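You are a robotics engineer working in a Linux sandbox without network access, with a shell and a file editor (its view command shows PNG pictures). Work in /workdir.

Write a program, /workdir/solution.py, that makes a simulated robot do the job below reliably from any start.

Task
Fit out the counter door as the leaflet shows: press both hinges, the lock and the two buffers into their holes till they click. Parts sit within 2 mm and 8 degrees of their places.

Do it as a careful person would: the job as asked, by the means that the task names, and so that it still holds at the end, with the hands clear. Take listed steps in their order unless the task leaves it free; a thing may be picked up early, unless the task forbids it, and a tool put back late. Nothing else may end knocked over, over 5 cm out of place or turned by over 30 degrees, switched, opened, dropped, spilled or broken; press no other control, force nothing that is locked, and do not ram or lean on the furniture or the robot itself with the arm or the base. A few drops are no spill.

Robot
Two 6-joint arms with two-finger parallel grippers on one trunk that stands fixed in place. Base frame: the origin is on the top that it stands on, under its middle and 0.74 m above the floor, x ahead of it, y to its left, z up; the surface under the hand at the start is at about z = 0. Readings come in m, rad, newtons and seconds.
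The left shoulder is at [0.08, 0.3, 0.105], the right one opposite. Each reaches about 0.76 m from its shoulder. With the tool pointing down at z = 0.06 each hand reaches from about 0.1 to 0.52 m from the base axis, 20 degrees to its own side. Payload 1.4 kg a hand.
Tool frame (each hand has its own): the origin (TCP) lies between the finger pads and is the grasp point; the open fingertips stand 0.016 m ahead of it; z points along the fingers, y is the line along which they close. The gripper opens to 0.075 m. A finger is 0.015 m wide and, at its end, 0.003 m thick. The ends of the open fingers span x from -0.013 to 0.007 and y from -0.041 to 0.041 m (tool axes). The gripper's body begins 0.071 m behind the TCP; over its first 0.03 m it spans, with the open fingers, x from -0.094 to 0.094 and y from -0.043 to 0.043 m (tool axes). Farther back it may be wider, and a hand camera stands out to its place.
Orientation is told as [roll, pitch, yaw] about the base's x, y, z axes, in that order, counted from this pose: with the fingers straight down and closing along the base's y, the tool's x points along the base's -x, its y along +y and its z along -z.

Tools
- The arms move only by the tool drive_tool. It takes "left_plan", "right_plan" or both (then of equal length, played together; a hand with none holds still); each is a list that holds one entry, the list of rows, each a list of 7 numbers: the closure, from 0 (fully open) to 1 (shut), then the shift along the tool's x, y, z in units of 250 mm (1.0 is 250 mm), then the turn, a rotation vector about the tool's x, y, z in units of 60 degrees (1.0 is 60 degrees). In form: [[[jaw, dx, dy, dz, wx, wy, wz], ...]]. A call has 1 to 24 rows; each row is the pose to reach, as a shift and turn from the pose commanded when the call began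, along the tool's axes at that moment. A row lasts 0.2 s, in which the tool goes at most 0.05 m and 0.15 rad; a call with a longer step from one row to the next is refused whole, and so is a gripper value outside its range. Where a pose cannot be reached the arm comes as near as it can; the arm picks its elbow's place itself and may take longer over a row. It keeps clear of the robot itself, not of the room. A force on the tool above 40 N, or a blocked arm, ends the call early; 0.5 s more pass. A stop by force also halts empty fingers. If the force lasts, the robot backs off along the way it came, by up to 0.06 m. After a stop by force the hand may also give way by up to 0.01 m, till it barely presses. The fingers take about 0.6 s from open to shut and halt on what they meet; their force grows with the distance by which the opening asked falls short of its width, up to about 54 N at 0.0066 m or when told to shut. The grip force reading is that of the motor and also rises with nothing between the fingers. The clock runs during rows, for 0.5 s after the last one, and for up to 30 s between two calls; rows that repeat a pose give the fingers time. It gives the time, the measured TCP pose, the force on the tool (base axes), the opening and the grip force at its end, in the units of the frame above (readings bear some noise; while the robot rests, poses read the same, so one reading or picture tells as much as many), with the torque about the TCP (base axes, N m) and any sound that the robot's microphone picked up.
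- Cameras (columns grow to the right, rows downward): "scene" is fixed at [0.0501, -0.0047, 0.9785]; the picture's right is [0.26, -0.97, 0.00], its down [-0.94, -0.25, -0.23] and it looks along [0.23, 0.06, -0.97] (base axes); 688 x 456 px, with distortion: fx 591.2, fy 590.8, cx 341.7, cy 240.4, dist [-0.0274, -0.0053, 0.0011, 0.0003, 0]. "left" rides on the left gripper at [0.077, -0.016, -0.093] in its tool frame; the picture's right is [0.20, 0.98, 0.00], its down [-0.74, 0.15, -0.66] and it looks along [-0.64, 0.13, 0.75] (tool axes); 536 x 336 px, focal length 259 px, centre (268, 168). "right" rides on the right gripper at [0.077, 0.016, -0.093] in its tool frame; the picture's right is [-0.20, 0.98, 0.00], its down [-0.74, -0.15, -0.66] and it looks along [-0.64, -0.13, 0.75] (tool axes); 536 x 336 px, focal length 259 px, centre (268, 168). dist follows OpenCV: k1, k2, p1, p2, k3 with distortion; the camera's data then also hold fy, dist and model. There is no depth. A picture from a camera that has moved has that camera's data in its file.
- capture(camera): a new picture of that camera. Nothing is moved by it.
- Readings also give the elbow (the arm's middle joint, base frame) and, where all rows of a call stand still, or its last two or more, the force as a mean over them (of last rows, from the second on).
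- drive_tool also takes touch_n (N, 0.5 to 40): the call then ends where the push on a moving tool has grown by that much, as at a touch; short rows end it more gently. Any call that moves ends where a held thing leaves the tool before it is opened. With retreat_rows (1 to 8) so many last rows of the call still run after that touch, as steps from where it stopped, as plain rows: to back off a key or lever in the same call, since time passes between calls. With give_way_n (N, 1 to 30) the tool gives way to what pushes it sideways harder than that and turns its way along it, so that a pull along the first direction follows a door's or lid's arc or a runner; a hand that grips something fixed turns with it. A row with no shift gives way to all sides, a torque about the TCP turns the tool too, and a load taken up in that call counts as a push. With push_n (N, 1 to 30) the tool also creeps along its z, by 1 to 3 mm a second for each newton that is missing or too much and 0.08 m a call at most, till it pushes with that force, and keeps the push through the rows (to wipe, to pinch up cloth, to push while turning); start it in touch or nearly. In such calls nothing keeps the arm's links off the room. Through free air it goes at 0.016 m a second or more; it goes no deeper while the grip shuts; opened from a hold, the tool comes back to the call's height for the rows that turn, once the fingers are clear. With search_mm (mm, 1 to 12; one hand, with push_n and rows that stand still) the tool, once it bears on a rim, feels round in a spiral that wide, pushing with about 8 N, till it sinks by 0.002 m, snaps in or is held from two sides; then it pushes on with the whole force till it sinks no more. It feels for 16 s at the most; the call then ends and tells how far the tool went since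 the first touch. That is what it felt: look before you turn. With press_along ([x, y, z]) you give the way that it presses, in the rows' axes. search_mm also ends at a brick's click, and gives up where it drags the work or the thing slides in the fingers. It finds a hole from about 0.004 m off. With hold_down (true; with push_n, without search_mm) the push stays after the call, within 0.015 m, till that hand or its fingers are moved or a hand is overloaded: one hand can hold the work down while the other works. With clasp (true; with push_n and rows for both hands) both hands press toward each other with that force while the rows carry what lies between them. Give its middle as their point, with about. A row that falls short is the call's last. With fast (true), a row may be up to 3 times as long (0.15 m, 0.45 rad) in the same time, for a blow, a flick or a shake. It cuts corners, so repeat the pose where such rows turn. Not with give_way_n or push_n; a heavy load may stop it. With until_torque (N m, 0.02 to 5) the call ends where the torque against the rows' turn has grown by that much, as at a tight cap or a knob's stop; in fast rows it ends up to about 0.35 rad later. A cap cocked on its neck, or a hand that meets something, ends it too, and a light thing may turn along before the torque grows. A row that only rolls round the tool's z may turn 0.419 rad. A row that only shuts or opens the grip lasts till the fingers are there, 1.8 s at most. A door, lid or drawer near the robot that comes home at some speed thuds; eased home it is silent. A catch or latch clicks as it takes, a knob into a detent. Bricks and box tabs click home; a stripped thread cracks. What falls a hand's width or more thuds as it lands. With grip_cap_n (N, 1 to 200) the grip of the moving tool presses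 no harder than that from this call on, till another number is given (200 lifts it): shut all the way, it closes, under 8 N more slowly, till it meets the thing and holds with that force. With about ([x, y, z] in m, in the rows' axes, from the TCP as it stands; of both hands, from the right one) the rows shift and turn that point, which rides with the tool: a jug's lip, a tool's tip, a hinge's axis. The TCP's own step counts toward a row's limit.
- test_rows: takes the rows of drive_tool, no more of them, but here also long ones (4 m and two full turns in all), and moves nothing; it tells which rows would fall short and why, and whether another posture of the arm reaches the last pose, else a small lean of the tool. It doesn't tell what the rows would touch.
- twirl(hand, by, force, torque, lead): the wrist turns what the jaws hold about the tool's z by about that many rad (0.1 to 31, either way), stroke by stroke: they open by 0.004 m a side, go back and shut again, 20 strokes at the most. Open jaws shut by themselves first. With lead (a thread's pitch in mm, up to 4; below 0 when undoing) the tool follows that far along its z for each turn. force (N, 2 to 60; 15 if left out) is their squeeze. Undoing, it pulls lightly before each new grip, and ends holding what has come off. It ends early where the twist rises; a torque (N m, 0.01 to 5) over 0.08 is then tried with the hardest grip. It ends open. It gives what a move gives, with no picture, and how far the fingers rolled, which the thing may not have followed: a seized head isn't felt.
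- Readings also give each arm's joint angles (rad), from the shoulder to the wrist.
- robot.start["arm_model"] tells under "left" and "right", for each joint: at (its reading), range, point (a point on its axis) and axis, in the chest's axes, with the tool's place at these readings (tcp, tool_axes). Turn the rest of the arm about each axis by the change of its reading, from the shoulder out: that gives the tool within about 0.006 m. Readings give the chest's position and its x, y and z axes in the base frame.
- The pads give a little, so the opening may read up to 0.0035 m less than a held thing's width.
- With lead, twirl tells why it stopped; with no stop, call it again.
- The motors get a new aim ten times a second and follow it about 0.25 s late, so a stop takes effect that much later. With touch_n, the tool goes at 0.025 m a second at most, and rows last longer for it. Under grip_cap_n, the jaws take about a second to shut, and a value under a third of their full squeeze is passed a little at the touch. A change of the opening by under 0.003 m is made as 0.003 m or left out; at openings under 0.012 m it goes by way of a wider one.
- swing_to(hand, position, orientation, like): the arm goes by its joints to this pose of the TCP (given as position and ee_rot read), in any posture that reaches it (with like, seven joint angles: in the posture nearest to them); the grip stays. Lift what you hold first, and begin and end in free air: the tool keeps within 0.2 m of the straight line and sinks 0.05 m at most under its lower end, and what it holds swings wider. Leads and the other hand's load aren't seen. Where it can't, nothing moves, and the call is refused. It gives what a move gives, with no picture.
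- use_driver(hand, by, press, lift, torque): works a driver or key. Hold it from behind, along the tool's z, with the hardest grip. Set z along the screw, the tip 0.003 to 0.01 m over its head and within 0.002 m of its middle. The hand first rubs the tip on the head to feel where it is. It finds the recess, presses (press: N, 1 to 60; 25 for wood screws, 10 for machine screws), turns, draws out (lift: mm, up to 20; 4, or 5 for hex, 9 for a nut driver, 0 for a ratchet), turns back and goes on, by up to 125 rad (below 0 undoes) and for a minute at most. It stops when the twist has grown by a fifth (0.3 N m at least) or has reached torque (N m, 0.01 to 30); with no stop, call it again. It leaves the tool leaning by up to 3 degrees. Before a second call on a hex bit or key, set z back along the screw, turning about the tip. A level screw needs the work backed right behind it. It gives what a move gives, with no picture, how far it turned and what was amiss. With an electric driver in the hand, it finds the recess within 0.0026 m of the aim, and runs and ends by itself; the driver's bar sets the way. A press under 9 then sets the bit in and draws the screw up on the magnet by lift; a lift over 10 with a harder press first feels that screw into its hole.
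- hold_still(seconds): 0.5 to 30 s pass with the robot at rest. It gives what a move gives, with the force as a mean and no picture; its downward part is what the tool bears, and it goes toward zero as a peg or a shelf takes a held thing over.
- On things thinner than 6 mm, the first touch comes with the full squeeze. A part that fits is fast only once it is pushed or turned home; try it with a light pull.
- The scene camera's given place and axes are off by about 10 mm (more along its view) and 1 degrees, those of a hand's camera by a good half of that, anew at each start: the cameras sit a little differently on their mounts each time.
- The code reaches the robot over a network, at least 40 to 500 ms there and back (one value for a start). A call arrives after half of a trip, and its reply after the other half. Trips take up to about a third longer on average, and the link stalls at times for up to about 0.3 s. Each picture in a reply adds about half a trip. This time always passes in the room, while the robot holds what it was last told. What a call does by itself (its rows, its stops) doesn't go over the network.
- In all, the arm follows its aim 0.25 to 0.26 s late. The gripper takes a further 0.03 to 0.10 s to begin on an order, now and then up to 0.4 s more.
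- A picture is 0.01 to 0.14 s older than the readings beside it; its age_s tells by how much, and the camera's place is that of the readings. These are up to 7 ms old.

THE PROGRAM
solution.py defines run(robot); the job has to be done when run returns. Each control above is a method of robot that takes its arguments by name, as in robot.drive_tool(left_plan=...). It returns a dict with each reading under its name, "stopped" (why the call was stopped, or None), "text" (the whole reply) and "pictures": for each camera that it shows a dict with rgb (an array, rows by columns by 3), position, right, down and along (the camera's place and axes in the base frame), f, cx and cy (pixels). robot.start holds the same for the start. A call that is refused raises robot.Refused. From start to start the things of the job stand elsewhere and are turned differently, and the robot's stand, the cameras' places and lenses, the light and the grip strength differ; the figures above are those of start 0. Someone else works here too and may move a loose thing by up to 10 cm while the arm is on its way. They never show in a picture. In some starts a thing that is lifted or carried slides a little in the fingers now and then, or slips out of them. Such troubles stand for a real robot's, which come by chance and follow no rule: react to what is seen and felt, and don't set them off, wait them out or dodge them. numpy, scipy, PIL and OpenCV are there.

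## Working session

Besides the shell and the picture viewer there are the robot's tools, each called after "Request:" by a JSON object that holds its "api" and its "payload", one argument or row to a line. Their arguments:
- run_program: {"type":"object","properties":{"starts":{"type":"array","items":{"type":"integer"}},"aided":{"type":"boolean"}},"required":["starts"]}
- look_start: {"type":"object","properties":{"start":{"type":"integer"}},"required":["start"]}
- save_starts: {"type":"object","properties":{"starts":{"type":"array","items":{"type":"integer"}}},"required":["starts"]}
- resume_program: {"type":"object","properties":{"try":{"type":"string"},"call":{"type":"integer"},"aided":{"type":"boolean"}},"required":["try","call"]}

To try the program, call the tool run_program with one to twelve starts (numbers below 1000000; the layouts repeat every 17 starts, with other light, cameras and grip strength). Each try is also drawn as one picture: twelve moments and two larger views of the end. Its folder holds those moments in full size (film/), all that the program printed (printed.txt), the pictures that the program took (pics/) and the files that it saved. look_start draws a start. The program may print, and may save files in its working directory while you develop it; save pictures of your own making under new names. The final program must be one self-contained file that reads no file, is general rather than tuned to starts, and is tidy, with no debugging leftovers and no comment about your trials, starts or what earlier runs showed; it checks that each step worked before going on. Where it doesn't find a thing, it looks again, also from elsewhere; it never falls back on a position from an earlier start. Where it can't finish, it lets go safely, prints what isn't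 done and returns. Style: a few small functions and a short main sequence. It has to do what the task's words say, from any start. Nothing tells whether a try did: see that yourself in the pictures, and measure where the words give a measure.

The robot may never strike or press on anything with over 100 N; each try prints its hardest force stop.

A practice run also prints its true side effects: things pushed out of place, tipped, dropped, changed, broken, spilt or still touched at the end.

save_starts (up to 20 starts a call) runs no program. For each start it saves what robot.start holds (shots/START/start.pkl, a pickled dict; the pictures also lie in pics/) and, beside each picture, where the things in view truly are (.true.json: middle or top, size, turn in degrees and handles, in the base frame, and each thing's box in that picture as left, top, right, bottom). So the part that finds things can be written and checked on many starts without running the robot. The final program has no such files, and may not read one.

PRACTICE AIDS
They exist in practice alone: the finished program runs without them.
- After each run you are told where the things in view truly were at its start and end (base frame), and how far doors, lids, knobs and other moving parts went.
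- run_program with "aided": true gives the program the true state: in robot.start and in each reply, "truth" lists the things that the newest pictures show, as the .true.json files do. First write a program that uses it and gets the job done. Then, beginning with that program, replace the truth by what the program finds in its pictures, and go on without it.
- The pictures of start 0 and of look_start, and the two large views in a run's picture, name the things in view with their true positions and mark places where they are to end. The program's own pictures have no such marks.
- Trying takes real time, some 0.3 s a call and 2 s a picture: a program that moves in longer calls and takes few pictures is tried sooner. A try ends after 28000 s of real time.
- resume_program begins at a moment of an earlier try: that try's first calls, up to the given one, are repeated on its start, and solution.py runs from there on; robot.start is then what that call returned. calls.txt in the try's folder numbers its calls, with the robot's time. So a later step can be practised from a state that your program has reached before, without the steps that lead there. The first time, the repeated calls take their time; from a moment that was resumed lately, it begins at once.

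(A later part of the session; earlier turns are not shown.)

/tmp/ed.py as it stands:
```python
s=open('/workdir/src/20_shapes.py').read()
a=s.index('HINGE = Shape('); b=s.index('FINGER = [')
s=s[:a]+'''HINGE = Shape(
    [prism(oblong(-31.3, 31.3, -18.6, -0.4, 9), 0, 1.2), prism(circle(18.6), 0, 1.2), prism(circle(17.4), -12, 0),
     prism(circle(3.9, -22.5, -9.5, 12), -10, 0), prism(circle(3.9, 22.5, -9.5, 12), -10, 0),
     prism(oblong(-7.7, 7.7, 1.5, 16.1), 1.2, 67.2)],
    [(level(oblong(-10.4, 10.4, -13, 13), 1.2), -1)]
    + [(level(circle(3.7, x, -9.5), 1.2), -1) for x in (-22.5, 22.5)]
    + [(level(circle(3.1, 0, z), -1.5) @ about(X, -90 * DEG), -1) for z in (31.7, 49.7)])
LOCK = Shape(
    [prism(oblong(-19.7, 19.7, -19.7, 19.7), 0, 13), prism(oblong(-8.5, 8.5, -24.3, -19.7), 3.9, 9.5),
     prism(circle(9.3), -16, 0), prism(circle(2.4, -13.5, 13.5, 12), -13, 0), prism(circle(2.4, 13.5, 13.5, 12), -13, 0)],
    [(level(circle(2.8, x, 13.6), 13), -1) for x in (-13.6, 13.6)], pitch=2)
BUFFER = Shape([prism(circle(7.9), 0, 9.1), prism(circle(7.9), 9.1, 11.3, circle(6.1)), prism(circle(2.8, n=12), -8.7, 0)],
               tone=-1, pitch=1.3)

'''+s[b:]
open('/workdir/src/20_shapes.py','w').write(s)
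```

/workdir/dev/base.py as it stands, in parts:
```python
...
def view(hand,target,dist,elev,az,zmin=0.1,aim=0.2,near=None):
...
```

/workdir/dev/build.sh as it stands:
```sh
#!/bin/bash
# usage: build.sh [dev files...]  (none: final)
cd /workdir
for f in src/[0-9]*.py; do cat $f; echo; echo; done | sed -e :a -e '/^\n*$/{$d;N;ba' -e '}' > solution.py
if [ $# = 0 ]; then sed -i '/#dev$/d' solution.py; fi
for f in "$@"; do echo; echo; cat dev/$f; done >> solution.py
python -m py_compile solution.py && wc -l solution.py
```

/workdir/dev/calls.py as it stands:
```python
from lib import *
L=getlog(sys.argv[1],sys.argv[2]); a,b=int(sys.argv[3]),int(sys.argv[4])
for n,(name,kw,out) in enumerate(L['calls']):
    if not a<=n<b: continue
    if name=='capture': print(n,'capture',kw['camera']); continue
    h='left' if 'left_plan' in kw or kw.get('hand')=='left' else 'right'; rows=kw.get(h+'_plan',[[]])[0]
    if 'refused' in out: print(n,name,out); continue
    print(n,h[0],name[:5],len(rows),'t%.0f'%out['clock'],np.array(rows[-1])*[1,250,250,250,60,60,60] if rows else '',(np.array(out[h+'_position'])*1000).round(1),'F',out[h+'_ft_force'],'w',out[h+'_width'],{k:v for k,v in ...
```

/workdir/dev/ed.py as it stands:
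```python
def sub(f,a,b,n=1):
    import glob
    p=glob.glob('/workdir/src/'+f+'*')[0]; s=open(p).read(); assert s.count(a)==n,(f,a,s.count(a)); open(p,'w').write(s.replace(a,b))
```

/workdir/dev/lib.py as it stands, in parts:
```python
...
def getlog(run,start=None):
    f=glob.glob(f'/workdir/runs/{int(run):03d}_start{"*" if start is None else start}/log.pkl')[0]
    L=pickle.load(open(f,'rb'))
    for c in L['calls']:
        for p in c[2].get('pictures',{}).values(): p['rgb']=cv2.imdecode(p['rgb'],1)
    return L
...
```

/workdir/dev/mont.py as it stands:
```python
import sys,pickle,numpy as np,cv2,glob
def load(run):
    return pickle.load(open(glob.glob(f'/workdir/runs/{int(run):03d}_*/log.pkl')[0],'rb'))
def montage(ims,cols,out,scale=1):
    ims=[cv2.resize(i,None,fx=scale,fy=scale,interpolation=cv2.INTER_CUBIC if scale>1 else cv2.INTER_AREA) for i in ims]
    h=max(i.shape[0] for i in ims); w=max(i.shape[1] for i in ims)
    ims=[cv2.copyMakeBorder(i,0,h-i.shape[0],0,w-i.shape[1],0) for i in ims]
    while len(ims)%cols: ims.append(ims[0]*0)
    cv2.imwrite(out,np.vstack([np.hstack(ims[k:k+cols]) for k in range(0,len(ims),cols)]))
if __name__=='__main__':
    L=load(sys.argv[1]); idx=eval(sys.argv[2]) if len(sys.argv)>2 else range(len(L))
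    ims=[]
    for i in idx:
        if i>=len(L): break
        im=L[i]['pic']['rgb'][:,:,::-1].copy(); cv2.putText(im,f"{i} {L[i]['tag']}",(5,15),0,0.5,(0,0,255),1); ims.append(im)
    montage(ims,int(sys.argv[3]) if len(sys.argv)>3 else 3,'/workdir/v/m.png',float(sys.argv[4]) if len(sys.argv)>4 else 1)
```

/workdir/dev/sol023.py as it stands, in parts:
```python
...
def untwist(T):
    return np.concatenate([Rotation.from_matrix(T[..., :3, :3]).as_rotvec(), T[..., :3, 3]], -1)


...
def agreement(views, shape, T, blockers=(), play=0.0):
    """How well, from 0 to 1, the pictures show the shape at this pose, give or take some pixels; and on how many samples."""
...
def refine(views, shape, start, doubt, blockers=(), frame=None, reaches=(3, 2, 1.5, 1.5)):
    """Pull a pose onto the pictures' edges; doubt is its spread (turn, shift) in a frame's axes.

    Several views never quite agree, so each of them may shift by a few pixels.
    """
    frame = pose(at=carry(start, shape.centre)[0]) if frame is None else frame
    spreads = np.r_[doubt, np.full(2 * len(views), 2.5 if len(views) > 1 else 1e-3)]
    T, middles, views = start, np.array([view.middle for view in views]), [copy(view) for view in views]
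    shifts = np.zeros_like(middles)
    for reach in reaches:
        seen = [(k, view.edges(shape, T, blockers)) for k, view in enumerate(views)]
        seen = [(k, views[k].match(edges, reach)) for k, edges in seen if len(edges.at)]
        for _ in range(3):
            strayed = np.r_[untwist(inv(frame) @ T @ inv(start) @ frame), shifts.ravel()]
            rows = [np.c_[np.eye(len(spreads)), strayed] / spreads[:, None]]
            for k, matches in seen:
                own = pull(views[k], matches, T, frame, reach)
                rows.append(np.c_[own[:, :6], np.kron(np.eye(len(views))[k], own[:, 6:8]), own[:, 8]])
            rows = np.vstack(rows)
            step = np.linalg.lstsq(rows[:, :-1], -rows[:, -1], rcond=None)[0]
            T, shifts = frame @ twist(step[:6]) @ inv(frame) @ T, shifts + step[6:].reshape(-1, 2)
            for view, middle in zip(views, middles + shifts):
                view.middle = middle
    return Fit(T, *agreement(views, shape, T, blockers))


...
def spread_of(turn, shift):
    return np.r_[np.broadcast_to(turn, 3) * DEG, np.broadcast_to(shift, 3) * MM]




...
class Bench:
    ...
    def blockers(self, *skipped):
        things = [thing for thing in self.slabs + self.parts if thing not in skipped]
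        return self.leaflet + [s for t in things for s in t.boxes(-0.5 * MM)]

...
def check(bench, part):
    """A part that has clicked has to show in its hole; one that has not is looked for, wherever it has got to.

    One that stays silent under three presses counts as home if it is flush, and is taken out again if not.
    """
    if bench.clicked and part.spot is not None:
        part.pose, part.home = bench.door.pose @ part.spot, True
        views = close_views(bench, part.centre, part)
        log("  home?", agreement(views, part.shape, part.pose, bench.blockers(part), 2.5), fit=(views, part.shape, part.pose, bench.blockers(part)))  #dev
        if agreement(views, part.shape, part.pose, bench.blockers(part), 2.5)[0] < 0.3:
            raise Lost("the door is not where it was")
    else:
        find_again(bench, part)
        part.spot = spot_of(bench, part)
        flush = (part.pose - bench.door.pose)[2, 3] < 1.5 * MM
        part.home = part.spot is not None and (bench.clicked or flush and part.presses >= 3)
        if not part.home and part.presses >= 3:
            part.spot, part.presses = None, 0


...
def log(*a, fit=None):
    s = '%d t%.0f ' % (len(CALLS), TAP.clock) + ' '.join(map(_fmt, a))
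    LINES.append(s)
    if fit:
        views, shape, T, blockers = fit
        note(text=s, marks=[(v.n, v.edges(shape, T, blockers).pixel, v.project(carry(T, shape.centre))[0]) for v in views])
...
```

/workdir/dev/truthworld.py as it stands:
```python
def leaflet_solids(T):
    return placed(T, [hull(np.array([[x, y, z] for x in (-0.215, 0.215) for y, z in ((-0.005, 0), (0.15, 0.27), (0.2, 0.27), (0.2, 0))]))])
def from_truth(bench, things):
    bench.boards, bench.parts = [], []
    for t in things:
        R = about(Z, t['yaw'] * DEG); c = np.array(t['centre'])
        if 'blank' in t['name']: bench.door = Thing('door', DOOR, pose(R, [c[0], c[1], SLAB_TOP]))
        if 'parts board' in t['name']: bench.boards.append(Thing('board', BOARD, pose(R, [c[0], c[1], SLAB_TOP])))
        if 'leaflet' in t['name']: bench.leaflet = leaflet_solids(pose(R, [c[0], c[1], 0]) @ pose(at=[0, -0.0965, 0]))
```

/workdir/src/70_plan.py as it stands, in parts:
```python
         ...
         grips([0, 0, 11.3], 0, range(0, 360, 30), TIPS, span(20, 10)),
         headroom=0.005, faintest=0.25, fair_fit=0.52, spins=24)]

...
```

```bash
cd /workdir/dev; python - <<'E'
from ed import *
sub('70','fair_fit=0.52','fair_fit=0.56')
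sub('90','''        log("  home?", agreement(views, part.shape, part.pose, bench.blockers(part), 2.5), fit=(views, part.shape, part.pose, bench.blockers(part)))  #dev
        if agreement(views, part.shape, part.pose, bench.blockers(part), 2.5)[0] < 0.3:
''','''        seen = refine(views, part.shape, part.pose, spread_of(1, 2), bench.blockers(part), reaches=(5, 3, 2, 1.5))
        log("  home? %.2f" % seen.score, untwist(inv(part.pose) @ seen.pose) / spread_of(1, 1), fit=(views, part.shape, seen.pose, bench.blockers(part)))  #dev
        if seen.score < 0.35:
''')
sub('30','''    T, middles, views = start, np.array([view.middle for view in views]), [copy(view) for view in views]
''','''    T, middles, views = start, np.reshape([view.middle for view in views], (-1, 2)), [copy(view) for view in views]
''')
E
grep -A14 "531 t1589 plan" ../runs/023_start71/log.txt | cut -c1-170; cat fits.py; python calls.py 23 71 531 542; python fits.py 23 71 45 272-284 531-575
```

```text
531 t1589 plan buffer
531 t1589 pick buffer left cost 32.7 tilts -25 154 0.020
538 t1613   there [-0.007  0.143 -0.326 -0.318 -0.804 -0.513] [0.1, 0.7, 1.0]
539 t1614 Trying again: the fingers missed the buffer
551 t1640    stage 0.50 [285.1 323.9  10.3] tilt 179
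551 t1640    stage 0.50 [285.1 323.9  10.3] tilt 179
551 t1640   inspect buffer [0.285 0.324 0.01 ] tilt 179 0.5 [ 0.4  0.5  0.6 62.  65.9 64.8]
564 t1676   peak buffer [0.284 0.324 0.01 ] 0.62
573 t1694    stage 0.81 [285.5 327.2   8.2] tilt 89
573 t1694   inspect buffer [0.286 0.327 0.008] tilt 89 0.81 [ 0.6  0.7  0.8 64.3 52.6 54.7]
573 t1694 plan buffer
573 t1694 pick buffer left cost 19.5 tilts 1 90 0.030
577 t1703   see part 0.80 [0.817 0.082 0.006]
579 t1712   there [ 0.044 -0.095  0.089 -0.43  -0.801 -0.388] [-0.4, 0.7, -0.6]
583 t1718   in hand 0 [0.603 0.566 0.507] [ 0.001  0.001  0.002  0.189 -0.07   0.161] 0.0141
# usage: fits.py RUN START half call-range...   shows logged fits
from lib import *
f=f'/workdir/runs/{int(sys.argv[1]):03d}_start{sys.argv[2]}/log.pkl'; L=pickle.load(open(f,'rb')); half=int(sys.argv[3]); ims=[]
R=[list(map(int,a.split('-'))) for a in sys.argv[4:]]
for N in L['notes']:
    if 'marks' not in N or not any(r[0]<=N['call']<=r[-1] for r in R): continue
    if (' door ' in N['text'])!=(half==0): continue
    for n,px,c in N['marks']:
        im=cv2.imdecode(list(L['calls'][n][2]['pictures'].values())[0]['rgb'],1)[:,:,::-1]; im=(255*(im/255.)**0.6).astype('u1'); o=np.zeros(2); sc=1
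        if half: o=c.round()-half; sc=130/half; im=cv2.resize(cv2.warpAffine(im,np.array([[1,0,-o[0]],[0,1,-o[1]]],float),(2*half,2*half)),(260,260),interpolation=cv2.INTER_CUBIC)
        im=np.ascontiguousarray(im)
        for p in px: cv2.circle(im,tuple((((p-o+.5)*sc-.5)*16).astype(int)),10,(0,255,0),-1,16,4)
        w=N['text'].split(); ims.append(text(im,' '.join([w[0]]+w[2:5])))
montage(ims[:30],6 if half else 3,'../v/m.png'); print(len(ims))
531 l drive 4 t1598 [ 0.73  0.    0.    0.   -0.    0.    0.  ] [250.5 374.3 445.9] F [-0.5, -2.3, 0.9] w 0.0202  
532 r swing 0 t1599  [ 350.8 -103.6   78.9] F [1.2, -0.9, 0.3] w 0.0 {'like': [0.606, 0.457, 0.0, 1.438, 1.361, 1.847, 1.346]} 
533 r drive 19 t1604 [   1.   -183.23 -320.71 -283.98  -23.96  -60.96  -10.88] [ 253.7 -369.6  438.5] F [-0.2, 1.6, -1.6] w 0.0  
534 l swing 0 t1605  [250.4 374.5 446. ] F [-0.2, -0.6, 0.1] w 0.0202 {'like': [-0.353, -0.56, 0.0, 1.237, 1.185, 1.599, 0.012]} 
535 l drive 19 t1609 [  0.73 387.85 -55.76 109.04 -52.5   45.54 -38.82] [266.1 317.7  47.1] F [-0.8, 0.2, 1.1] w 0.0202  
536 capture left
537 l drive 9 t1613 [ 0.73  9.18 -1.46 19.25  0.01 -0.    0.01] [266.2 317.   26.3] F [0.1, 0.7, 1.0] w 0.0202 {'touch_n': 8} 
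538 l drive 4 t1614 [ 1. -0. -0. -0. -0. -0.  0.] [267.  317.3  26.4] F [0.3, 0.9, 1.0] w 0.0  
539 l drive 4 t1616 [ 0.6 -0.  -0.  -0.  -0.  -0.   0. ] [265.9 317.6  25.6] F [1.2, 0.2, 1.4] w 0.0301  
540 l drive 15 t1620 [  0.6  -29.04   2.35 -53.81   0.93   0.03  -1.41] [265.5 318.7  74.8] F [-1.0, 0.1, -1.8] w 0.0301  
541 l swing 0 t1621  [266.  318.4  74.8] F [0.5, 0.0, 0.4] w 0.0301 {'like': [0.054, -0.166, 0.0, 2.168, 1.216, 2.004, 1.541]} 
12
```

```bash
cd /workdir/dev; python - <<'E'
from lib import *
L=getlog(23,71)
im=list(L['calls'][536][2]['pictures'].values())[0]['rgb'][:,:,::-1]
im=cv2.resize((255*(im/255.)**.6).astype('u1'),None,fx=2.9,fy=2.9,interpolation=cv2.INTER_CUBIC)
m=cv2.imread('../v/m.png'); w=max(m.shape[1],im.shape[1]); pad=lambda a:np.pad(a,((0,0),(0,w-a.shape[1]),(0,0)))
cv2.imwrite('../v/m2.png',np.vstack([pad(m),pad(im)]))
E
```

```text
(no output)
```

View /workdir/v/m2.png

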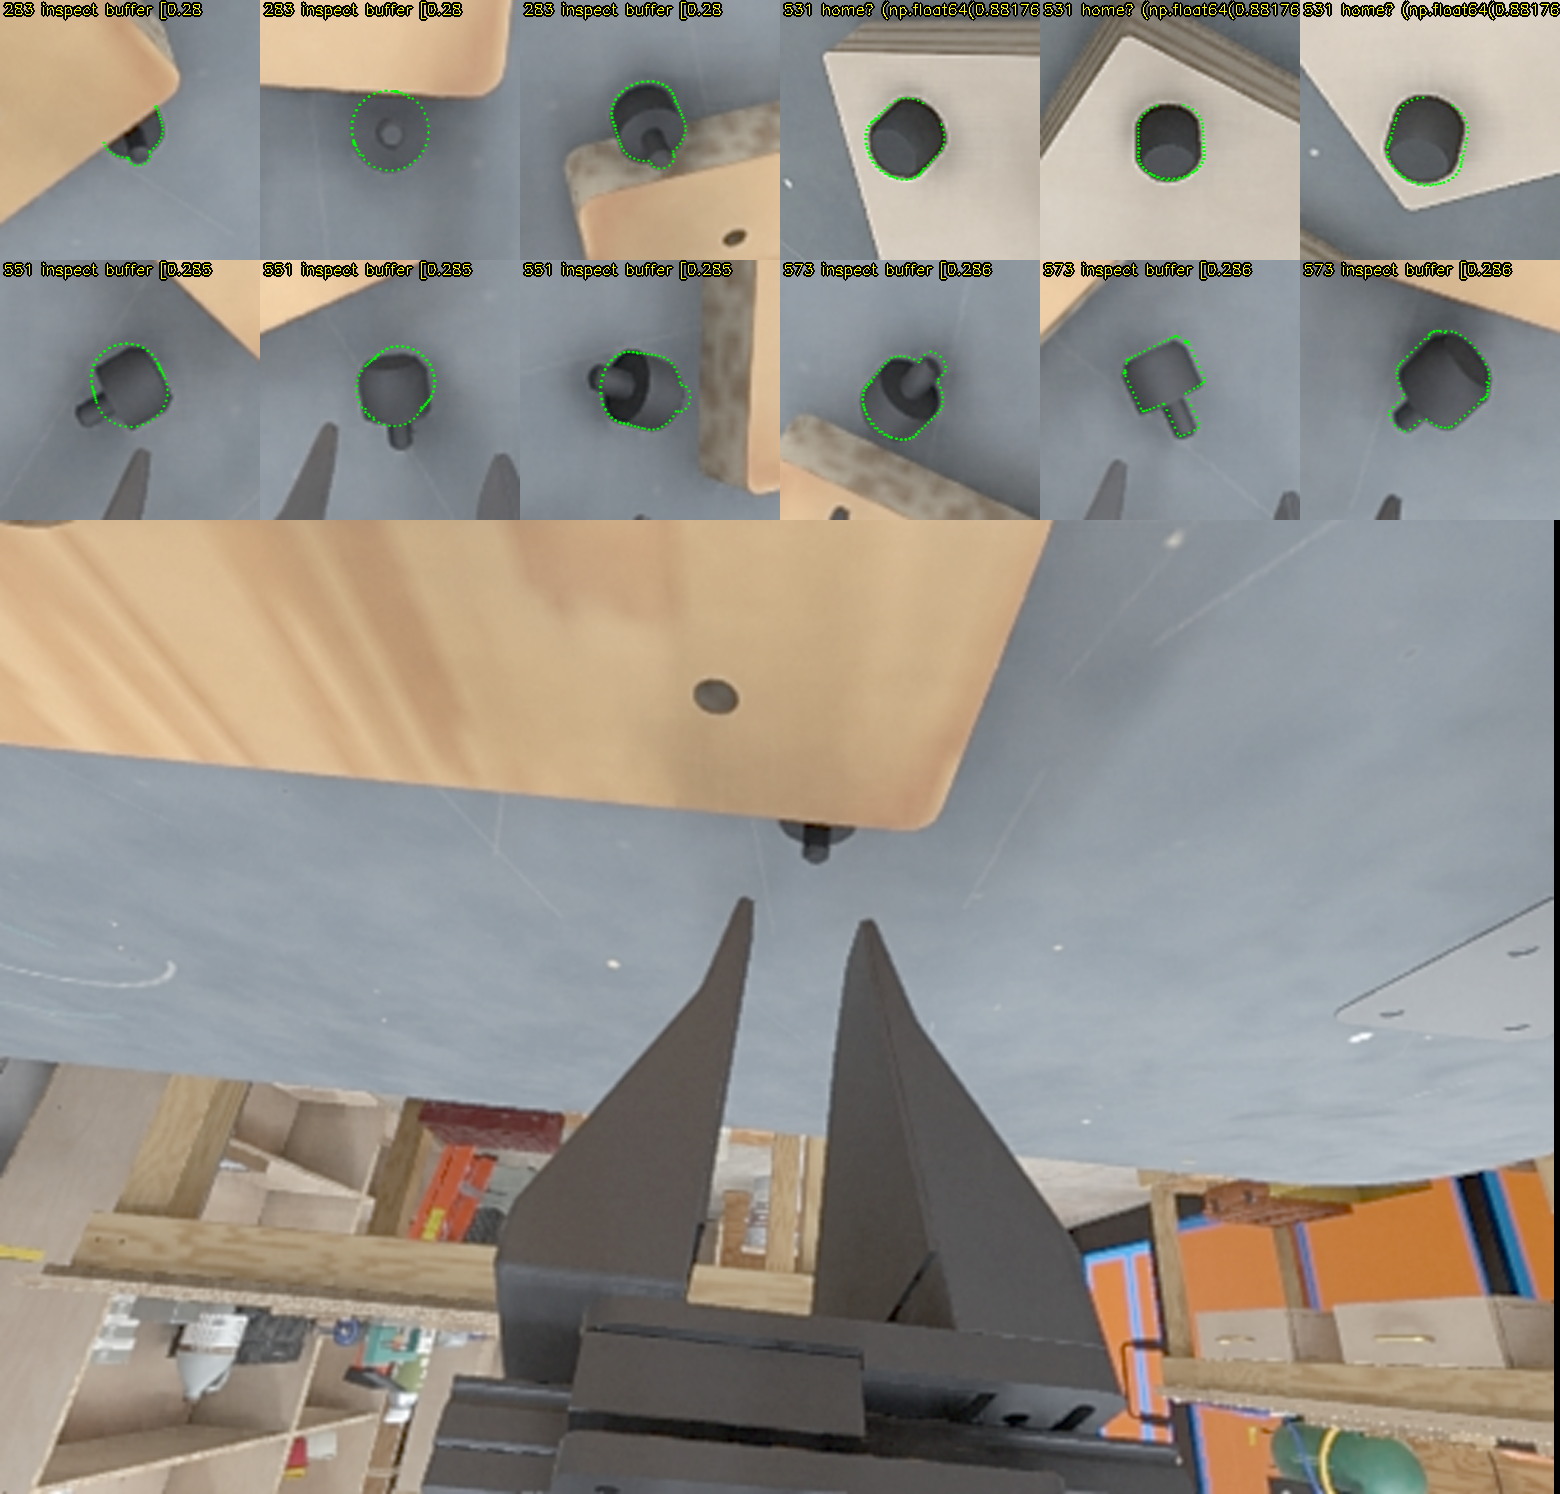

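```bash
cd /workdir/dev; ./build.sh wrap.py; cp ../solution.py sol024.py; rm -rf src_024; cp -r ../src src_024
```

```text
1892 solution.py
```

Request:
{"api": "run_program", "payload": {
  "starts": [51,52,53,72,57,59,61,65,67,97,83,79]
}}

```text
start 51: the program ran to its end; ended at 1388 s after 513 calls; force stops 0; side effects: none; picture: runs/024_start51/film.png
truly, at the start (base frame, m): counter door blank middle [0.247, 0.026, 0.009], turned 22.0 degrees; concealed hinge middle [0.366, 0.27, 0.046], turned 2.0 degrees; concealed hinge middle [0.36, -0.255, 0.046], turned -180.0 degrees; brass cupboard lock middle [0.272, -0.232, 0.016], turned 0.0 degrees; door buffer middle [0.266, 0.342, 0.008], turned -149.0 degrees; door buffer middle [0.219, -0.247, 0.008], turned 112.0 degrees; hinge parts board middle [0.326, 0.268, 0.009], turned -88.0 degrees; lock parts board middle [0.32, -0.255, 0.009], turned -90.0 degrees; counter door leaflet middle [0.572, 0.037, 0.133], turned -88.0 degrees
truly, at the end (base frame, m): counter door blank middle [0.247, 0.025, 0.009], turned 22.0 degrees; concealed hinge middle [0.304, 0.135, 0.046], turned 22.0 degrees; concealed hinge middle [0.128, 0.062, 0.046], turned 22.0 degrees; brass cupboard lock middle [0.276, -0.045, 0.016], turned 23.0 degrees; door buffer middle [0.405, 0.003, 0.019], turned -162.0 degrees; door buffer middle [0.15, -0.103, 0.019], turned -61.0 degrees; lock parts board middle [0.32, -0.255, 0.009], turned -90.0 degrees
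Trying again: the buffer is not where it was
cpu 143 s, pictures 105

start 52: the program ran to its end; ended at 1272 s after 468 calls; force stops 0; side effects: none; picture: runs/024_start52/film.png
truly, at the start (base frame, m): counter door blank middle [0.286, 0.165, 0.009], turned 155.0 degrees; concealed hinge middle [0.555, 0.239, 0.046], turned -44.0 degrees; concealed hinge middle [0.18, -0.117, 0.046], turned 135.0 degrees; brass cupboard lock middle [0.108, 0.011, 0.015], turned 76.0 degrees; door buffer middle [0.55, 0.351, 0.008], turned -66.0 degrees; door buffer middle [0.179, -0.204, 0.008], turned 101.0 degrees; hinge parts board middle [0.527, 0.266, 0.009], turned -134.0 degrees; counter door leaflet middle [0.573, -0.032, 0.133], turned -137.0 degrees; lock parts board middle [0.152, -0.088, 0.009], turned -135.0 degrees
truly, at the end (base frame, m): counter door blank middle [0.286, 0.166, 0.009], turned 155.0 degrees; concealed hinge middle [0.166, 0.135, 0.046], turned 155.0 degrees; concealed hinge middle [0.338, 0.054, 0.046], turned 154.0 degrees; brass cupboard lock middle [0.319, 0.234, 0.016], turned 155.0 degrees; door buffer middle [0.197, 0.299, 0.019], turned 92.0 degrees; door buffer middle [0.446, 0.18, 0.019], turned -139.0 degrees
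cpu 128 s, pictures 95

start 53: the program ran to its end; ended at 1370 s after 531 calls; force stops 0; side effects: none; picture: runs/024_start53/film.png
truly, at the start (base frame, m): counter door blank middle [0.28, 0.018, 0.009], turned -92.0 degrees; concealed hinge middle [0.388, 0.267, 0.046], turned -1.0 degrees; concealed hinge middle [0.328, -0.237, 0.046], turned 176.0 degrees; brass cupboard lock middle [0.321, -0.306, 0.016], turned 166.0 degrees; door buffer middle [0.393, -0.19, 0.008], turned 110.0 degrees; hinge parts board middle [0.348, 0.268, 0.009], turned -91.0 degrees; lock parts board middle [0.288, -0.234, 0.009], turned -94.0 degrees; counter door leaflet middle [0.569, -0.045, 0.133], turned -91.0 degrees
truly, at the end (base frame, m): counter door blank middle [0.279, 0.018, 0.009], turned -92.0 degrees; concealed hinge middle [0.361, 0.111, 0.046], turned -92.0 degrees; concealed hinge middle [0.356, -0.079, 0.046], turned -92.0 degrees; brass cupboard lock middle [0.203, 0.02, 0.016], turned -91.0 degrees; door buffer middle [0.201, 0.158, 0.019], turned -6.0 degrees; door buffer middle [0.194, -0.118, 0.019], turned -69.0 degrees
cpu 154 s, pictures 110

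start 72: the program ran to its end; ended at 1301 s after 467 calls; force stops 0; side effects: none; picture: runs/024_start72/film.png
truly, at the start (base frame, m): counter door blank middle [0.279, -0.088, 0.009], turned 12.0 degrees; concealed hinge middle [0.379, 0.228, 0.046], turned 6.0 degrees; concealed hinge middle [0.384, -0.357, 0.046], turned 161.0 degrees; brass cupboard lock middle [0.308, -0.308, 0.016], turned -19.0 degrees; door buffer middle [0.257, 0.321, 0.008], turned 164.0 degrees; door buffer middle [0.212, -0.274, 0.008], turned 72.0 degrees; lock parts board middle [0.346, -0.344, 0.009], turned -109.0 degrees; hinge parts board middle [0.339, 0.224, 0.009], turned -84.0 degrees; counter door leaflet middle [0.568, -0.027, 0.133], turned -90.0 degrees
truly, at the end (base frame, m): counter door blank middle [0.279, -0.089, 0.009], turned 12.0 degrees; concealed hinge middle [0.356, 0.008, 0.046], turned 11.0 degrees; concealed hinge middle [0.17, -0.03, 0.046], turned 11.0 degrees; brass cupboard lock middle [0.294, -0.163, 0.016], turned 12.0 degrees; door buffer middle [0.16, -0.197, 0.019], turned -31.0 degrees; door buffer middle [0.43, -0.141, 0.019], turned 161.0 degrees; lock parts board middle [0.346, -0.344, 0.009], turned -109.0 degrees
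cpu 166 s, pictures 98

start 57: the program ran to its end; ended at 1224 s after 453 calls; force stops 0; side effects: none; picture: runs/024_start57/film.png
truly, at the start (base frame, m): counter door blank middle [0.288, -0.05, 0.009], turned -94.0 degrees; concealed hinge middle [0.37, 0.206, 0.046], turned -3.0 degrees; concealed hinge middle [0.385, -0.307, 0.046], turned -178.0 degrees; brass cupboard lock middle [0.296, -0.287, 0.016], turned 2.0 degrees; door buffer middle [0.301, 0.301, 0.008], turned -75.0 degrees; door buffer middle [0.423, -0.383, 0.008], turned -70.0 degrees; lock parts board middle [0.345, -0.308, 0.009], turned -88.0 degrees; hinge parts board middle [0.33, 0.208, 0.009], turned -93.0 degrees; counter door leaflet middle [0.571, 0.032, 0.133], turned -91.0 degrees
truly, at the end (base frame, m): counter door blank middle [0.288, -0.051, 0.009], turned -94.0 degrees; concealed hinge middle [0.373, 0.039, 0.046], turned -94.0 degrees; concealed hinge middle [0.36, -0.151, 0.046], turned -94.0 degrees; brass cupboard lock middle [0.212, -0.045, 0.016], turned -94.0 degrees; door buffer middle [0.216, 0.093, 0.019], turned 45.0 degrees; door buffer middle [0.196, -0.182, 0.019], turned -94.0 degrees
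cpu 108 s, pictures 92

start 59: the program ran to its end; ended at 1635 s after 628 calls; force stops 0; side effects: none; picture: runs/024_start59/film.png
truly, at the start (base frame, m): counter door blank middle [0.276, -0.047, 0.009], turned 136.0 degrees; concealed hinge middle [0.367, 0.232, 0.046], turned 4.0 degrees; concealed hinge middle [0.36, -0.305, 0.046], turned -180.0 degrees; brass cupboard lock middle [0.272, -0.282, 0.016], turned 0.0 degrees; door buffer middle [0.242, 0.34, 0.008], turned 139.0 degrees; door buffer middle [0.221, -0.36, 0.008], turned -108.0 degrees; lock parts board middle [0.32, -0.305, 0.009], turned -90.0 degrees; hinge parts board middle [0.327, 0.229, 0.009], turned -86.0 degrees; counter door leaflet middle [0.575, -0.087, 0.133], turned -90.0 degrees
truly, at the end (base frame, m): counter door blank middle [0.276, -0.047, 0.009], turned 136.0 degrees; concealed hinge middle [0.153, -0.037, 0.046], turned 136.0 degrees; concealed hinge middle [0.289, -0.17, 0.046], turned 136.0 degrees; brass cupboard lock middle [0.329, 0.007, 0.016], turned 136.0 degrees; door buffer middle [0.432, -0.085, 0.019], turned 44.0 degrees; door buffer middle [0.234, 0.108, 0.019], turned 67.0 degrees; lock parts board middle [0.32, -0.302, 0.009], turned -92.0 degrees
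Trying again: the lock slipped out
Trying again: the fingers met something
Trying again: the fingers met something
Trying again: the fingers met something
Trying again: the fingers met something
cpu 154 s, pictures 129

start 61: the program ran to its end; ended at 1216 s after 450 calls; force stops 0; side effects: none; picture: runs/024_start61/film.png
truly, at the start (base frame, m): counter door blank middle [0.255, -0.037, 0.009], turned -94.0 degrees; concealed hinge middle [0.367, 0.218, 0.046], turned 0.0 degrees; concealed hinge middle [0.357, -0.315, 0.046], turned 177.0 degrees; brass cupboard lock middle [0.27, -0.288, 0.016], turned -3.0 degrees; door buffer middle [0.329, 0.329, 0.008], turned 42.0 degrees; door buffer middle [0.418, -0.352, 0.008], turned 169.0 degrees; lock parts board middle [0.317, -0.313, 0.009], turned -93.0 degrees; hinge parts board middle [0.327, 0.217, 0.009], turned -90.0 degrees; counter door leaflet middle [0.573, -0.038, 0.133], turned -93.0 degrees
truly, at the end (base frame, m): counter door blank middle [0.255, -0.037, 0.009], turned -94.0 degrees; concealed hinge middle [0.341, 0.052, 0.046], turned -94.0 degrees; concealed hinge middle [0.326, -0.138, 0.046], turned -94.0 degrees; brass cupboard lock middle [0.179, -0.031, 0.016], turned -94.0 degrees; door buffer middle [0.184, 0.107, 0.019], turned 62.0 degrees; door buffer middle [0.163, -0.168, 0.019], turned -39.0 degrees; lock parts board middle [0.317, -0.313, 0.009], turned -93.0 degrees
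cpu 111 s, pictures 91

start 65: the program ran to its end; ended at 1407 s after 541 calls; force stops 0; side effects: none; picture: runs/024_start65/film.png
truly, at the start (base frame, m): counter door blank middle [0.3, 0.028, 0.009], turned -3.0 degrees; concealed hinge middle [0.36, 0.231, 0.046], turned 0.0 degrees; concealed hinge middle [0.36, -0.305, 0.046], turned 180.0 degrees; brass cupboard lock middle [0.221, -0.255, 0.015], turned 28.0 degrees; door buffer middle [0.245, 0.336, 0.008], turned -51.0 degrees; door buffer middle [0.209, -0.366, 0.008], turned 144.0 degrees; lock parts board middle [0.32, -0.305, 0.009], turned -90.0 degrees; hinge parts board middle [0.32, 0.23, 0.009], turned -90.0 degrees; counter door leaflet middle [0.577, -0.045, 0.133], turned -90.0 degrees
truly, at the end (base frame, m): counter door blank middle [0.299, 0.027, 0.009], turned -3.0 degrees; concealed hinge middle [0.398, 0.101, 0.046], turned -3.0 degrees; concealed hinge middle [0.209, 0.111, 0.046], turned -3.0 degrees; brass cupboard lock middle [0.295, -0.048, 0.016], turned -3.0 degrees; door buffer middle [0.433, -0.062, 0.019], turned -168.0 degrees; door buffer middle [0.157, -0.047, 0.019], turned -77.0 degrees; lock parts board middle [0.32, -0.305, 0.009], turned -90.0 degrees
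cpu 137 s, pictures 111

start 67: the program ran to its end; ended at 1263 s after 464 calls; force stops 0; side effects: none; picture: runs/024_start67/film.png
truly, at the start (base frame, m): counter door blank middle [0.25, -0.028, 0.009], turned -175.0 degrees; concealed hinge middle [0.351, 0.243, 0.046], turned -7.0 degrees; concealed hinge middle [0.36, -0.255, 0.046], turned -180.0 degrees; brass cupboard lock middle [0.272, -0.232, 0.016], turned 0.0 degrees; door buffer middle [0.267, 0.363, 0.008], turned -157.0 degrees; door buffer middle [0.361, -0.327, 0.008], turned -126.0 degrees; lock parts board middle [0.32, -0.255, 0.009], turned -90.0 degrees; hinge parts board middle [0.311, 0.247, 0.009], turned -97.0 degrees; counter door leaflet middle [0.577, -0.031, 0.133], turned -91.0 degrees
truly, at the end (base frame, m): counter door blank middle [0.25, -0.028, 0.009], turned -175.0 degrees; concealed hinge middle [0.162, -0.114, 0.046], turned -175.0 degrees; concealed hinge middle [0.351, -0.099, 0.046], turned -176.0 degrees; brass cupboard lock middle [0.244, 0.048, 0.016], turned -175.0 degrees; door buffer middle [0.106, 0.042, 0.019], turned 61.0 degrees; door buffer middle [0.381, 0.064, 0.019], turned 125.0 degrees; hinge parts board middle [0.311, 0.247, 0.009], turned -97.0 degrees; lock parts board middle [0.32, -0.255, 0.009], turned -90.0 degrees
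cpu 116 s, pictures 91

start 97: the program ran to its end; ended at 2111 s after 751 calls; force stops 0; side effects: none; picture: runs/024_start97/film.png
truly, at the start (base frame, m): counter door blank middle [0.265, 0.105, 0.009], turned 146.0 degrees; concealed hinge middle [0.637, 0.271, 0.01], turned -168.0 degrees; concealed hinge middle [0.218, -0.192, 0.018], turned -163.0 degrees; brass cupboard lock middle [0.138, -0.076, 0.016], turned -51.0 degrees; door buffer middle [0.562, 0.34, 0.01], turned -19.0 degrees; door buffer middle [0.058, -0.078, 0.01], turned 49.0 degrees; hinge parts board middle [0.52, 0.279, 0.009], turned -135.0 degrees; counter door leaflet middle [0.521, -0.09, 0.133], turned -134.0 degrees; lock parts board middle [0.151, -0.128, 0.009], turned -141.0 degrees
truly, at the end (base frame, m): counter door blank middle [0.265, 0.105, 0.009], turned 146.0 degrees; concealed hinge middle [0.142, 0.093, 0.046], turned 145.0 degrees; concealed hinge middle [0.299, -0.014, 0.046], turned 146.0 degrees; brass cupboard lock middle [0.307, 0.168, 0.016], turned 147.0 degrees; door buffer middle [0.196, 0.25, 0.019], turned -44.0 degrees; door buffer middle [0.425, 0.095, 0.019], turned 137.0 degrees
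Trying again: the fingers did not get round the hinge
Trying again: the fingers did not get round the hinge
Trying again: the fingers did not get round the hinge
Trying again: the fingers did not get round the hinge
Trying again: the hinge is not where it was
Trying again: stopped in row 19 (left hand): the held thing left the tool; the commanded pose is now the measured one
cpu 514 s, pictures 145

start 83: the program ran to its end; ended at 1342 s after 479 calls; force stops 0; side effects: none; picture: runs/024_start83/film.png
truly, at the start (base frame, m): counter door blank middle [0.265, -0.098, 0.009], turned 15.0 degrees; concealed hinge middle [0.379, 0.19, 0.046], turned 30.0 degrees; concealed hinge middle [0.41, -0.375, 0.018], turned -127.0 degrees; brass cupboard lock middle [0.219, -0.336, 0.015], turned 151.0 degrees; door buffer middle [0.214, 0.17, 0.008], turned 34.0 degrees; door buffer middle [0.295, -0.436, 0.008], turned -141.0 degrees; lock parts board middle [0.319, -0.364, 0.009], turned -92.0 degrees; hinge parts board middle [0.345, 0.17, 0.009], turned -60.0 degrees; counter door leaflet middle [0.585, -0.095, 0.133], turned -90.0 degrees
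truly, at the end (base frame, m): counter door blank middle [0.265, -0.098, 0.009], turned 15.0 degrees; concealed hinge middle [0.336, 0.002, 0.046], turned 14.0 degrees; concealed hinge middle [0.152, -0.047, 0.046], turned 15.0 degrees; brass cupboard lock middle [0.284, -0.172, 0.016], turned 15.0 degrees; door buffer middle [0.419, -0.142, 0.019], turned -99.0 degrees; door buffer middle [0.152, -0.213, 0.019], turned 101.0 degrees; lock parts board middle [0.319, -0.364, 0.009], turned -92.0 degrees
cpu 202 s, pictures 97

start 79: the program ran to its end; ended at 1420 s after 488 calls; force stops 0; side effects: none; picture: runs/024_start79/film.png
truly, at the start (base frame, m): counter door blank middle [0.253, 0.047, 0.009], turned -86.0 degrees; concealed hinge middle [0.216, 0.286, 0.04], turned -128.0 degrees; concealed hinge middle [0.361, -0.204, 0.046], turned -180.0 degrees; brass cupboard lock middle [0.273, -0.181, 0.016], turned 0.0 degrees; door buffer middle [0.213, 0.365, 0.008], turned 68.0 degrees; door buffer middle [0.408, -0.28, 0.008], turned 125.0 degrees; hinge parts board middle [0.326, 0.314, 0.009], turned -94.0 degrees; lock parts board middle [0.321, -0.204, 0.009], turned -90.0 degrees; counter door leaflet middle [0.574, 0.045, 0.133], turned -88.0 degrees
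truly, at the end (base frame, m): counter door blank middle [0.253, 0.047, 0.009], turned -86.0 degrees; concealed hinge middle [0.326, 0.147, 0.046], turned -86.0 degrees; concealed hinge middle [0.338, -0.043, 0.046], turned -86.0 degrees; brass cupboard lock middle [0.178, 0.042, 0.016], turned -86.0 degrees; door buffer middle [0.163, 0.179, 0.019], turned 77.0 degrees; door buffer middle [0.181, -0.096, 0.019], turned -65.0 degrees; hinge parts board middle [0.326, 0.313, 0.009], turned -93.0 degrees
cpu 111 s, pictures 100
```

```bash
cd /workdir/runs; echo == 59; grep -n -B14 -A40 "lock slipped out" 024_start59/log.txt | grep -vE "peak|bear|stage" | cut -c1-190 | head -70; grep -B3 "met something" 024_start59/log.txt | cut -c1-200
```

```text
== 59
67-293 t784   hop [ 1.6  1.2 -8.2] [-0.2, 0.0, 0.1]
69-294 t789    sunk [  1.8   1.1 -10.7]
72-298 t806     !  snap
74-299 t807   firm [ 0.6  0.4 -0.2 -1.3 -0.3  0.1] F[-0.4, 1.4, 20.6] heard: snap
75-313 t838   home? 0.59 [ 0.786  0.135  0.162 -0.138  0.68  -0.686]
76-313 t838 plan lock
77-313 t838 pick lock right cost 3.0 tilts -15 -15 0.053
78-318 t851   see part 0.45 [-0.2 -0.9  0.8]
79-321 t864   there [-0.006  0.042 -0.038 -0.158 -0.02  -0.482] [1.8, 0.7, 0.6]
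80-324 t869     ! stopped in row 7 (right hand): the held thing left the tool; the commanded pose is now the measured one 
81:326 t870 Trying again: the lock slipped out
83-339 t897   inspect lock [ 0.272 -0.282  0.016] tilt 0 0.58 [  0.5   0.5   0.6 129.3 159.  147.1]
84-339 t897 plan lock
85-339 t897 pick lock right cost 4.5 tilts -0 0 0.053
86-343 t908   see part 0.54 [ 0.071 -0.136 -0.005]
87-345 t916   there [ 0.099  0.04  -0.086  0.136 -0.852 -0.026] [0.2, 0.2, 0.7]
88-349 t922   in hand 0 [0.479 0.524 0.547] [ 0.001 -0.014 -0.003  0.1    0.227  0.093] 0.0392
89-353 t930   in hand 1 [0.399 0.519 0.479] [-0.   0.   0.  -0.3  0.2  2.8] 0.0392
90-353 t930   door 0.67 102 [0.1 1.1 0.1]
91-353 t930   fit [-0.  -0.4  0.1 -0.5  1.1 29.6]
92-358 t957   gauge [-0.274 -0.187  0.565] 5 [0.4, 0.0, 3.1]
93-360 t959   in hand 0 [0.457 0.298 0.478] [-0.003  0.013  0.002  0.029  0.018  0.038] 0.0392
94-360 t959   door 0.73 68 [ 0.762  0.843 -0.083]
95-360 t959   fit [ 0.  -0.  -0.1  1.7 11.5 18.2]
96-364 t980   hop [ 0.323  0.727 -0.888] [-0.2, -0.1, 3.4]
98-365 t986    sunk [-0.7  1.8 -1.4]
100-366 t991    sunk [-0.8  1.8 -1.4]
101-369 t994   in hand 0 [0.478 0.324 0.481] [-0.005  0.013  0.004 -0.053  0.025 -0.032] 0.0392
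102-369 t994   door 0.67 97 [1.4 0.3 0.1]
103-369 t994   fit [-0.5  0.4 -0.3  0.9 -2.2 22.4]
104-373 t1016   hop [-0.8  0.  -9.4] [1.5, 2.3, -0.4]
106-374 t1021    sunk [ -1.2  -0.3 -16.1]
109-378 t1038     !  snap
111-379 t1039   firm [-0.1  0.1  0.5 -0.5 -1.5 -1.7] F[1.1, 2.1, 20.8] heard: snap
112-392 t1066   home? 0.47 [ 0.338 -0.136  0.088 -0.336  0.234 -0.715]
113-392 t1066 plan buffer
114-392 t1066 pick buffer left cost 13.9 tilts -51 39 0.030
115-396 t1077   see part 0.81 [0.67  0.566 0.835]
116-397 t1080   there [ 0.   0.2  0.6 -0.9  0.3 -0.1] [0.5, 0.2, 1.3]
117-401 t1086   in hand 0 [0.624 0.019 0.637] [ 0.001  0.002 -0.001  0.179 -0.038  0.158] 0.0138
118-405 t1096   in hand 0 [0.649 0.717 0.724] [ 0.001  0.002 -0.001  0.306 -0.016  0.264] 0.0145
119-405 t1096   door 0.75 31 [-0.6 -1.3 -0. ]
120-405 t1096   fit [ 0.3  0.2  0.  -0.8 -0.8 25.7]
121-409 t1117   gauge [-0.009  0.093  0.765] 9 [0.3, 0.1, 1.2]
441 t1207 plan buffer
441 t1207 pick buffer right cost 23.1 tilts -1 90 0.030
445 t1214   see part 0.74 [-0.087 -0.689  0.002]
449 t1220 Trying again: the fingers met something
--
461 t1242 plan buffer
461 t1242 pick buffer right cost 25.1 tilts -0 90 0.030
465 t1253   see part 0.73 [-0.1 -0.9  0. ]
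469 t1258 Trying again: the fingers met something
--
481 t1282 plan buffer
481 t1282 pick buffer right cost 27.1 tilts -0 90 0.030
486 t1296   see part 0.73 [-0.1 -1.4  0. ]
490 t1301 Trying again: the fingers met something
--
502 t1326 plan buffer
502 t1326 pick buffer right cost 28.9 tilts -0 90 0.030
506 t1336   see part 0.73 [ 0.308 -0.503  0.003]
510 t1342 Trying again: the fingers met something
```

```bash
cd /workdir/runs; grep -vE "peak|bear|door 0|fit \[|stage" 024_start97/log.txt | cut -c1-170 | head -75
```

```text
116 t259   inspect hinge [0.632 0.275 0.01 ] tilt 106 0.67 [  0.6   0.6   0.6 193.8 163.9 179.3]
128 t299   inspect hinge [ 0.216 -0.189  0.017] tilt 91 0.63 [  0.5   0.5   0.6 207.1 190.1 181. ]
137 t343   inspect lock [ 0.135 -0.072  0.016] tilt 0 0.69 [  0.7   0.6   0.7 125.9 127.9 117.7]
148 t374   inspect buffer [0.558 0.343 0.009] tilt 179 0.72 [ 0.5  0.7  0.7 59.  36.5 65.5]
160 t406   inspect buffer [ 0.055 -0.075  0.01 ] tilt 180 0.82 [ 0.7  0.8  0.6 55.3 54.  22.3]
160 t406 plan hinge
160 t406 pick hinge left cost 18.2 tilts -31 60 0.032
168 t436   see part 0.61 [-1.6  0.1 -3.7]
172 t456   there [-0.4 -1.  -0.1 -3.4  2.2 -2.1] [0.0, 1.4, 0.3]
172 t456 Trying again: the fingers did not get round the hinge
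187 t486   inspect hinge [ 0.216 -0.189  0.018] tilt 92 0.64 [  0.5   0.6   0.5 192.9 177.9 184.9]
187 t486 plan hinge
187 t486 pick hinge left cost 19.4 tilts -32 60 0.032
194 t529   see part 0.59 [-1.5  0.6 -4.7]
198 t548   there [-0.1 -0.4 -0.1 -3.5  1.5 -2. ] [0.0, 0.1, 1.1]
198 t548 Trying again: the fingers did not get round the hinge
213 t579   inspect hinge [ 0.216 -0.189  0.018] tilt 92 0.63 [  0.6   0.5   0.5 175.1 183.  193.6]
213 t579 plan hinge
213 t579 pick hinge left cost 21.3 tilts -32 60 0.032
221 t626   see part 0.62 [-1.6  0.5 -3.7]
225 t645   there [-0.1 -0.4  0.1 -3.5  1.1 -1.9] [0.4, -0.1, 1.1]
225 t645 Trying again: the fingers did not get round the hinge
240 t676   inspect hinge [ 0.215 -0.188  0.018] tilt 91 0.62 [  0.4   0.6   0.6 197.7 186.1 163.8]
240 t676 plan hinge
240 t676 pick hinge right cost 16.1 tilts 31 -60 0.032
244 t713   see part 0.46 [-0.042 -0.005  0.006]
248 t732   there [ 0.4  0.4 -0.1  1.6 -0.7 -2.2] [-0.3, 1.0, 2.3]
252 t737   in hand 0 [0.548 0.393 0.526] [-0.   0.  -0.   1.2  0.3  1. ] 0.0175
252 t737   lay [0.203 0.147 0.031] tilt 0
256 t745   in hand 0 [0.65  0.652 0.605] [-0.   0.  -0.   1.2  0.3  1. ] 0.0175
271 t778   inspect hinge [0.204 0.141 0.057] tilt 0 0.69 [  0.6   0.7   0.6 221.7 199.4 153.6]
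271 t778 plan hinge
271 t778 pick hinge left cost 2.5 tilts -15 -15 0.032
275 t796   see part 0.65 [-1.1 -0.6  0.9]
277 t805   there [-0.081  0.028 -0.001  0.031 -0.319 -0.176] [-0.4, 0.1, 0.3]
281 t810   in hand 0 [0.542 0.286 0.572] [ 0.015 -0.024  0.019 -0.177 -0.277 -0.117] 0.0173
284 t814   in hand 0 [0.545 0.256 0.566] [ 0.017 -0.022  0.01  -0.15  -0.288 -0.094] 0.0173
290 t846   gauge [0.4 0.8 1.2] 9 [0.5, -0.4, 3.3]
292 t848   in hand 0 [0.475 0.317 0.537] [ 0.015 -0.037 -0.011 -0.055 -0.232 -0.011] 0.0173
296 t869   hop [ 1.5  0.1 -8.8] [-0.1, 0.7, -1.8]
297 t874    sunk [  0.9  -0.6 -11.4]
300 t885     !  snap
301 t886   firm [ 0.199  0.137  0.133  0.141 -0.315 -0.201] F[0.4, -0.6, 13.3] heard: snap
318 t924   home? 0.77 [ 0.566 -0.104  0.273  0.307 -0.371 -0.545]
318 t924 plan hinge
318 t924 pick hinge left cost 29.8 tilts 17 -102 0.032
325 t944   see part 0.50 [ 0.6 -0.9 -0.5]
329 t964   there [-0.4 -0.2 -0.  -0.2  3.2  5.6] [3.1, -0.1, -0.3]
329 t964 Trying again: the fingers did not get round the hinge
341 t985   inspect hinge [0.632 0.274 0.01 ] tilt 106 0.61 [  0.5   0.5   0.5 176.8 178.1 188.7]
341 t985 plan hinge
341 t985 pick hinge left cost 30.2 tilts 31 -77 0.033
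346 t1010   see part 0.54 [1.3 0.4 0. ]
350 t1030   there [ 0.2  0.2 -0.2 -0.8 -0.3  1.6] [5.6, 2.6, 2.4]
354 t1035   in hand 0 [0.076 0.066 0.132] [ 0.   0.  -0.   1.2 -0.   1. ] 0.017
354 t1035   lay [0.252 0.084 0.037] tilt 107
357 t1041   in hand 0 [0.057 0.041 0.258] [ 0.   0.  -0.   1.2 -0.   1. ] 0.017
370 t1066   inspect hinge [0.268 0.105 0.028] tilt 106 0.54 [  0.4   0.4   0.5 188.7 168.8 188.6]
370 t1066 plan hinge
370 t1066 pick hinge left cost 14.8 tilts -46 60 0.032
374 t1076   see part 0.48 [-0.3 -0.2  1. ]
377 t1091   there [-0.09   0.101 -0.13  -0.318  0.283 -0.358] [0.4, 1.1, 0.3]
381 t1096   in hand 0 [0.479 0.254 0.599] [-0.    -0.003 -0.015  0.292 -0.092  0.252] 0.0173
381 t1096   lay [0.319 0.069 0.031] tilt 0
385 t1104   in hand 1 [0.53  0.65  0.627] [-0.   0.   0.  -1.4 -0.   1.9] 0.0173
397 t1130   inspect hinge [0.321 0.068 0.057] tilt 0 0.68 [  0.6   0.6   0.7 181.  179.3 178.9]
397 t1130 plan hinge
397 t1130 pick hinge left cost 1.9 tilts -15 -15 0.032
402 t1144   see part 0.61 [-1.2  0.3 -0.8]
403 t1148   there [ 0.124 -0.4   -0.268 -0.607  0.644 -0.896] [0.1, 0.8, 1.9]
407 t1153   in hand 0 [0.148 0.246 0.315] [-0.013  0.001  0.004 -0.423  0.125 -0.356] 0.0143
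410 t1158   in hand 0 [0.177 0.175 0.295] [-0.012  0.004  0.005 -0.631  0.1   -0.528] 0.0143
414 t1180   gauge [ 11.7  -4.8 -18.5] 1 [0.2, 2.3, 14.5]
416 t1181   in hand 1 [0.187 0.358 0.432] [ 0.  -0.   0.   4.  -0.1 12.6] 0.0143
418 t1192   hop [-2.4 -0.2 -7.7] [0.3, -0.4, -0.3]
```

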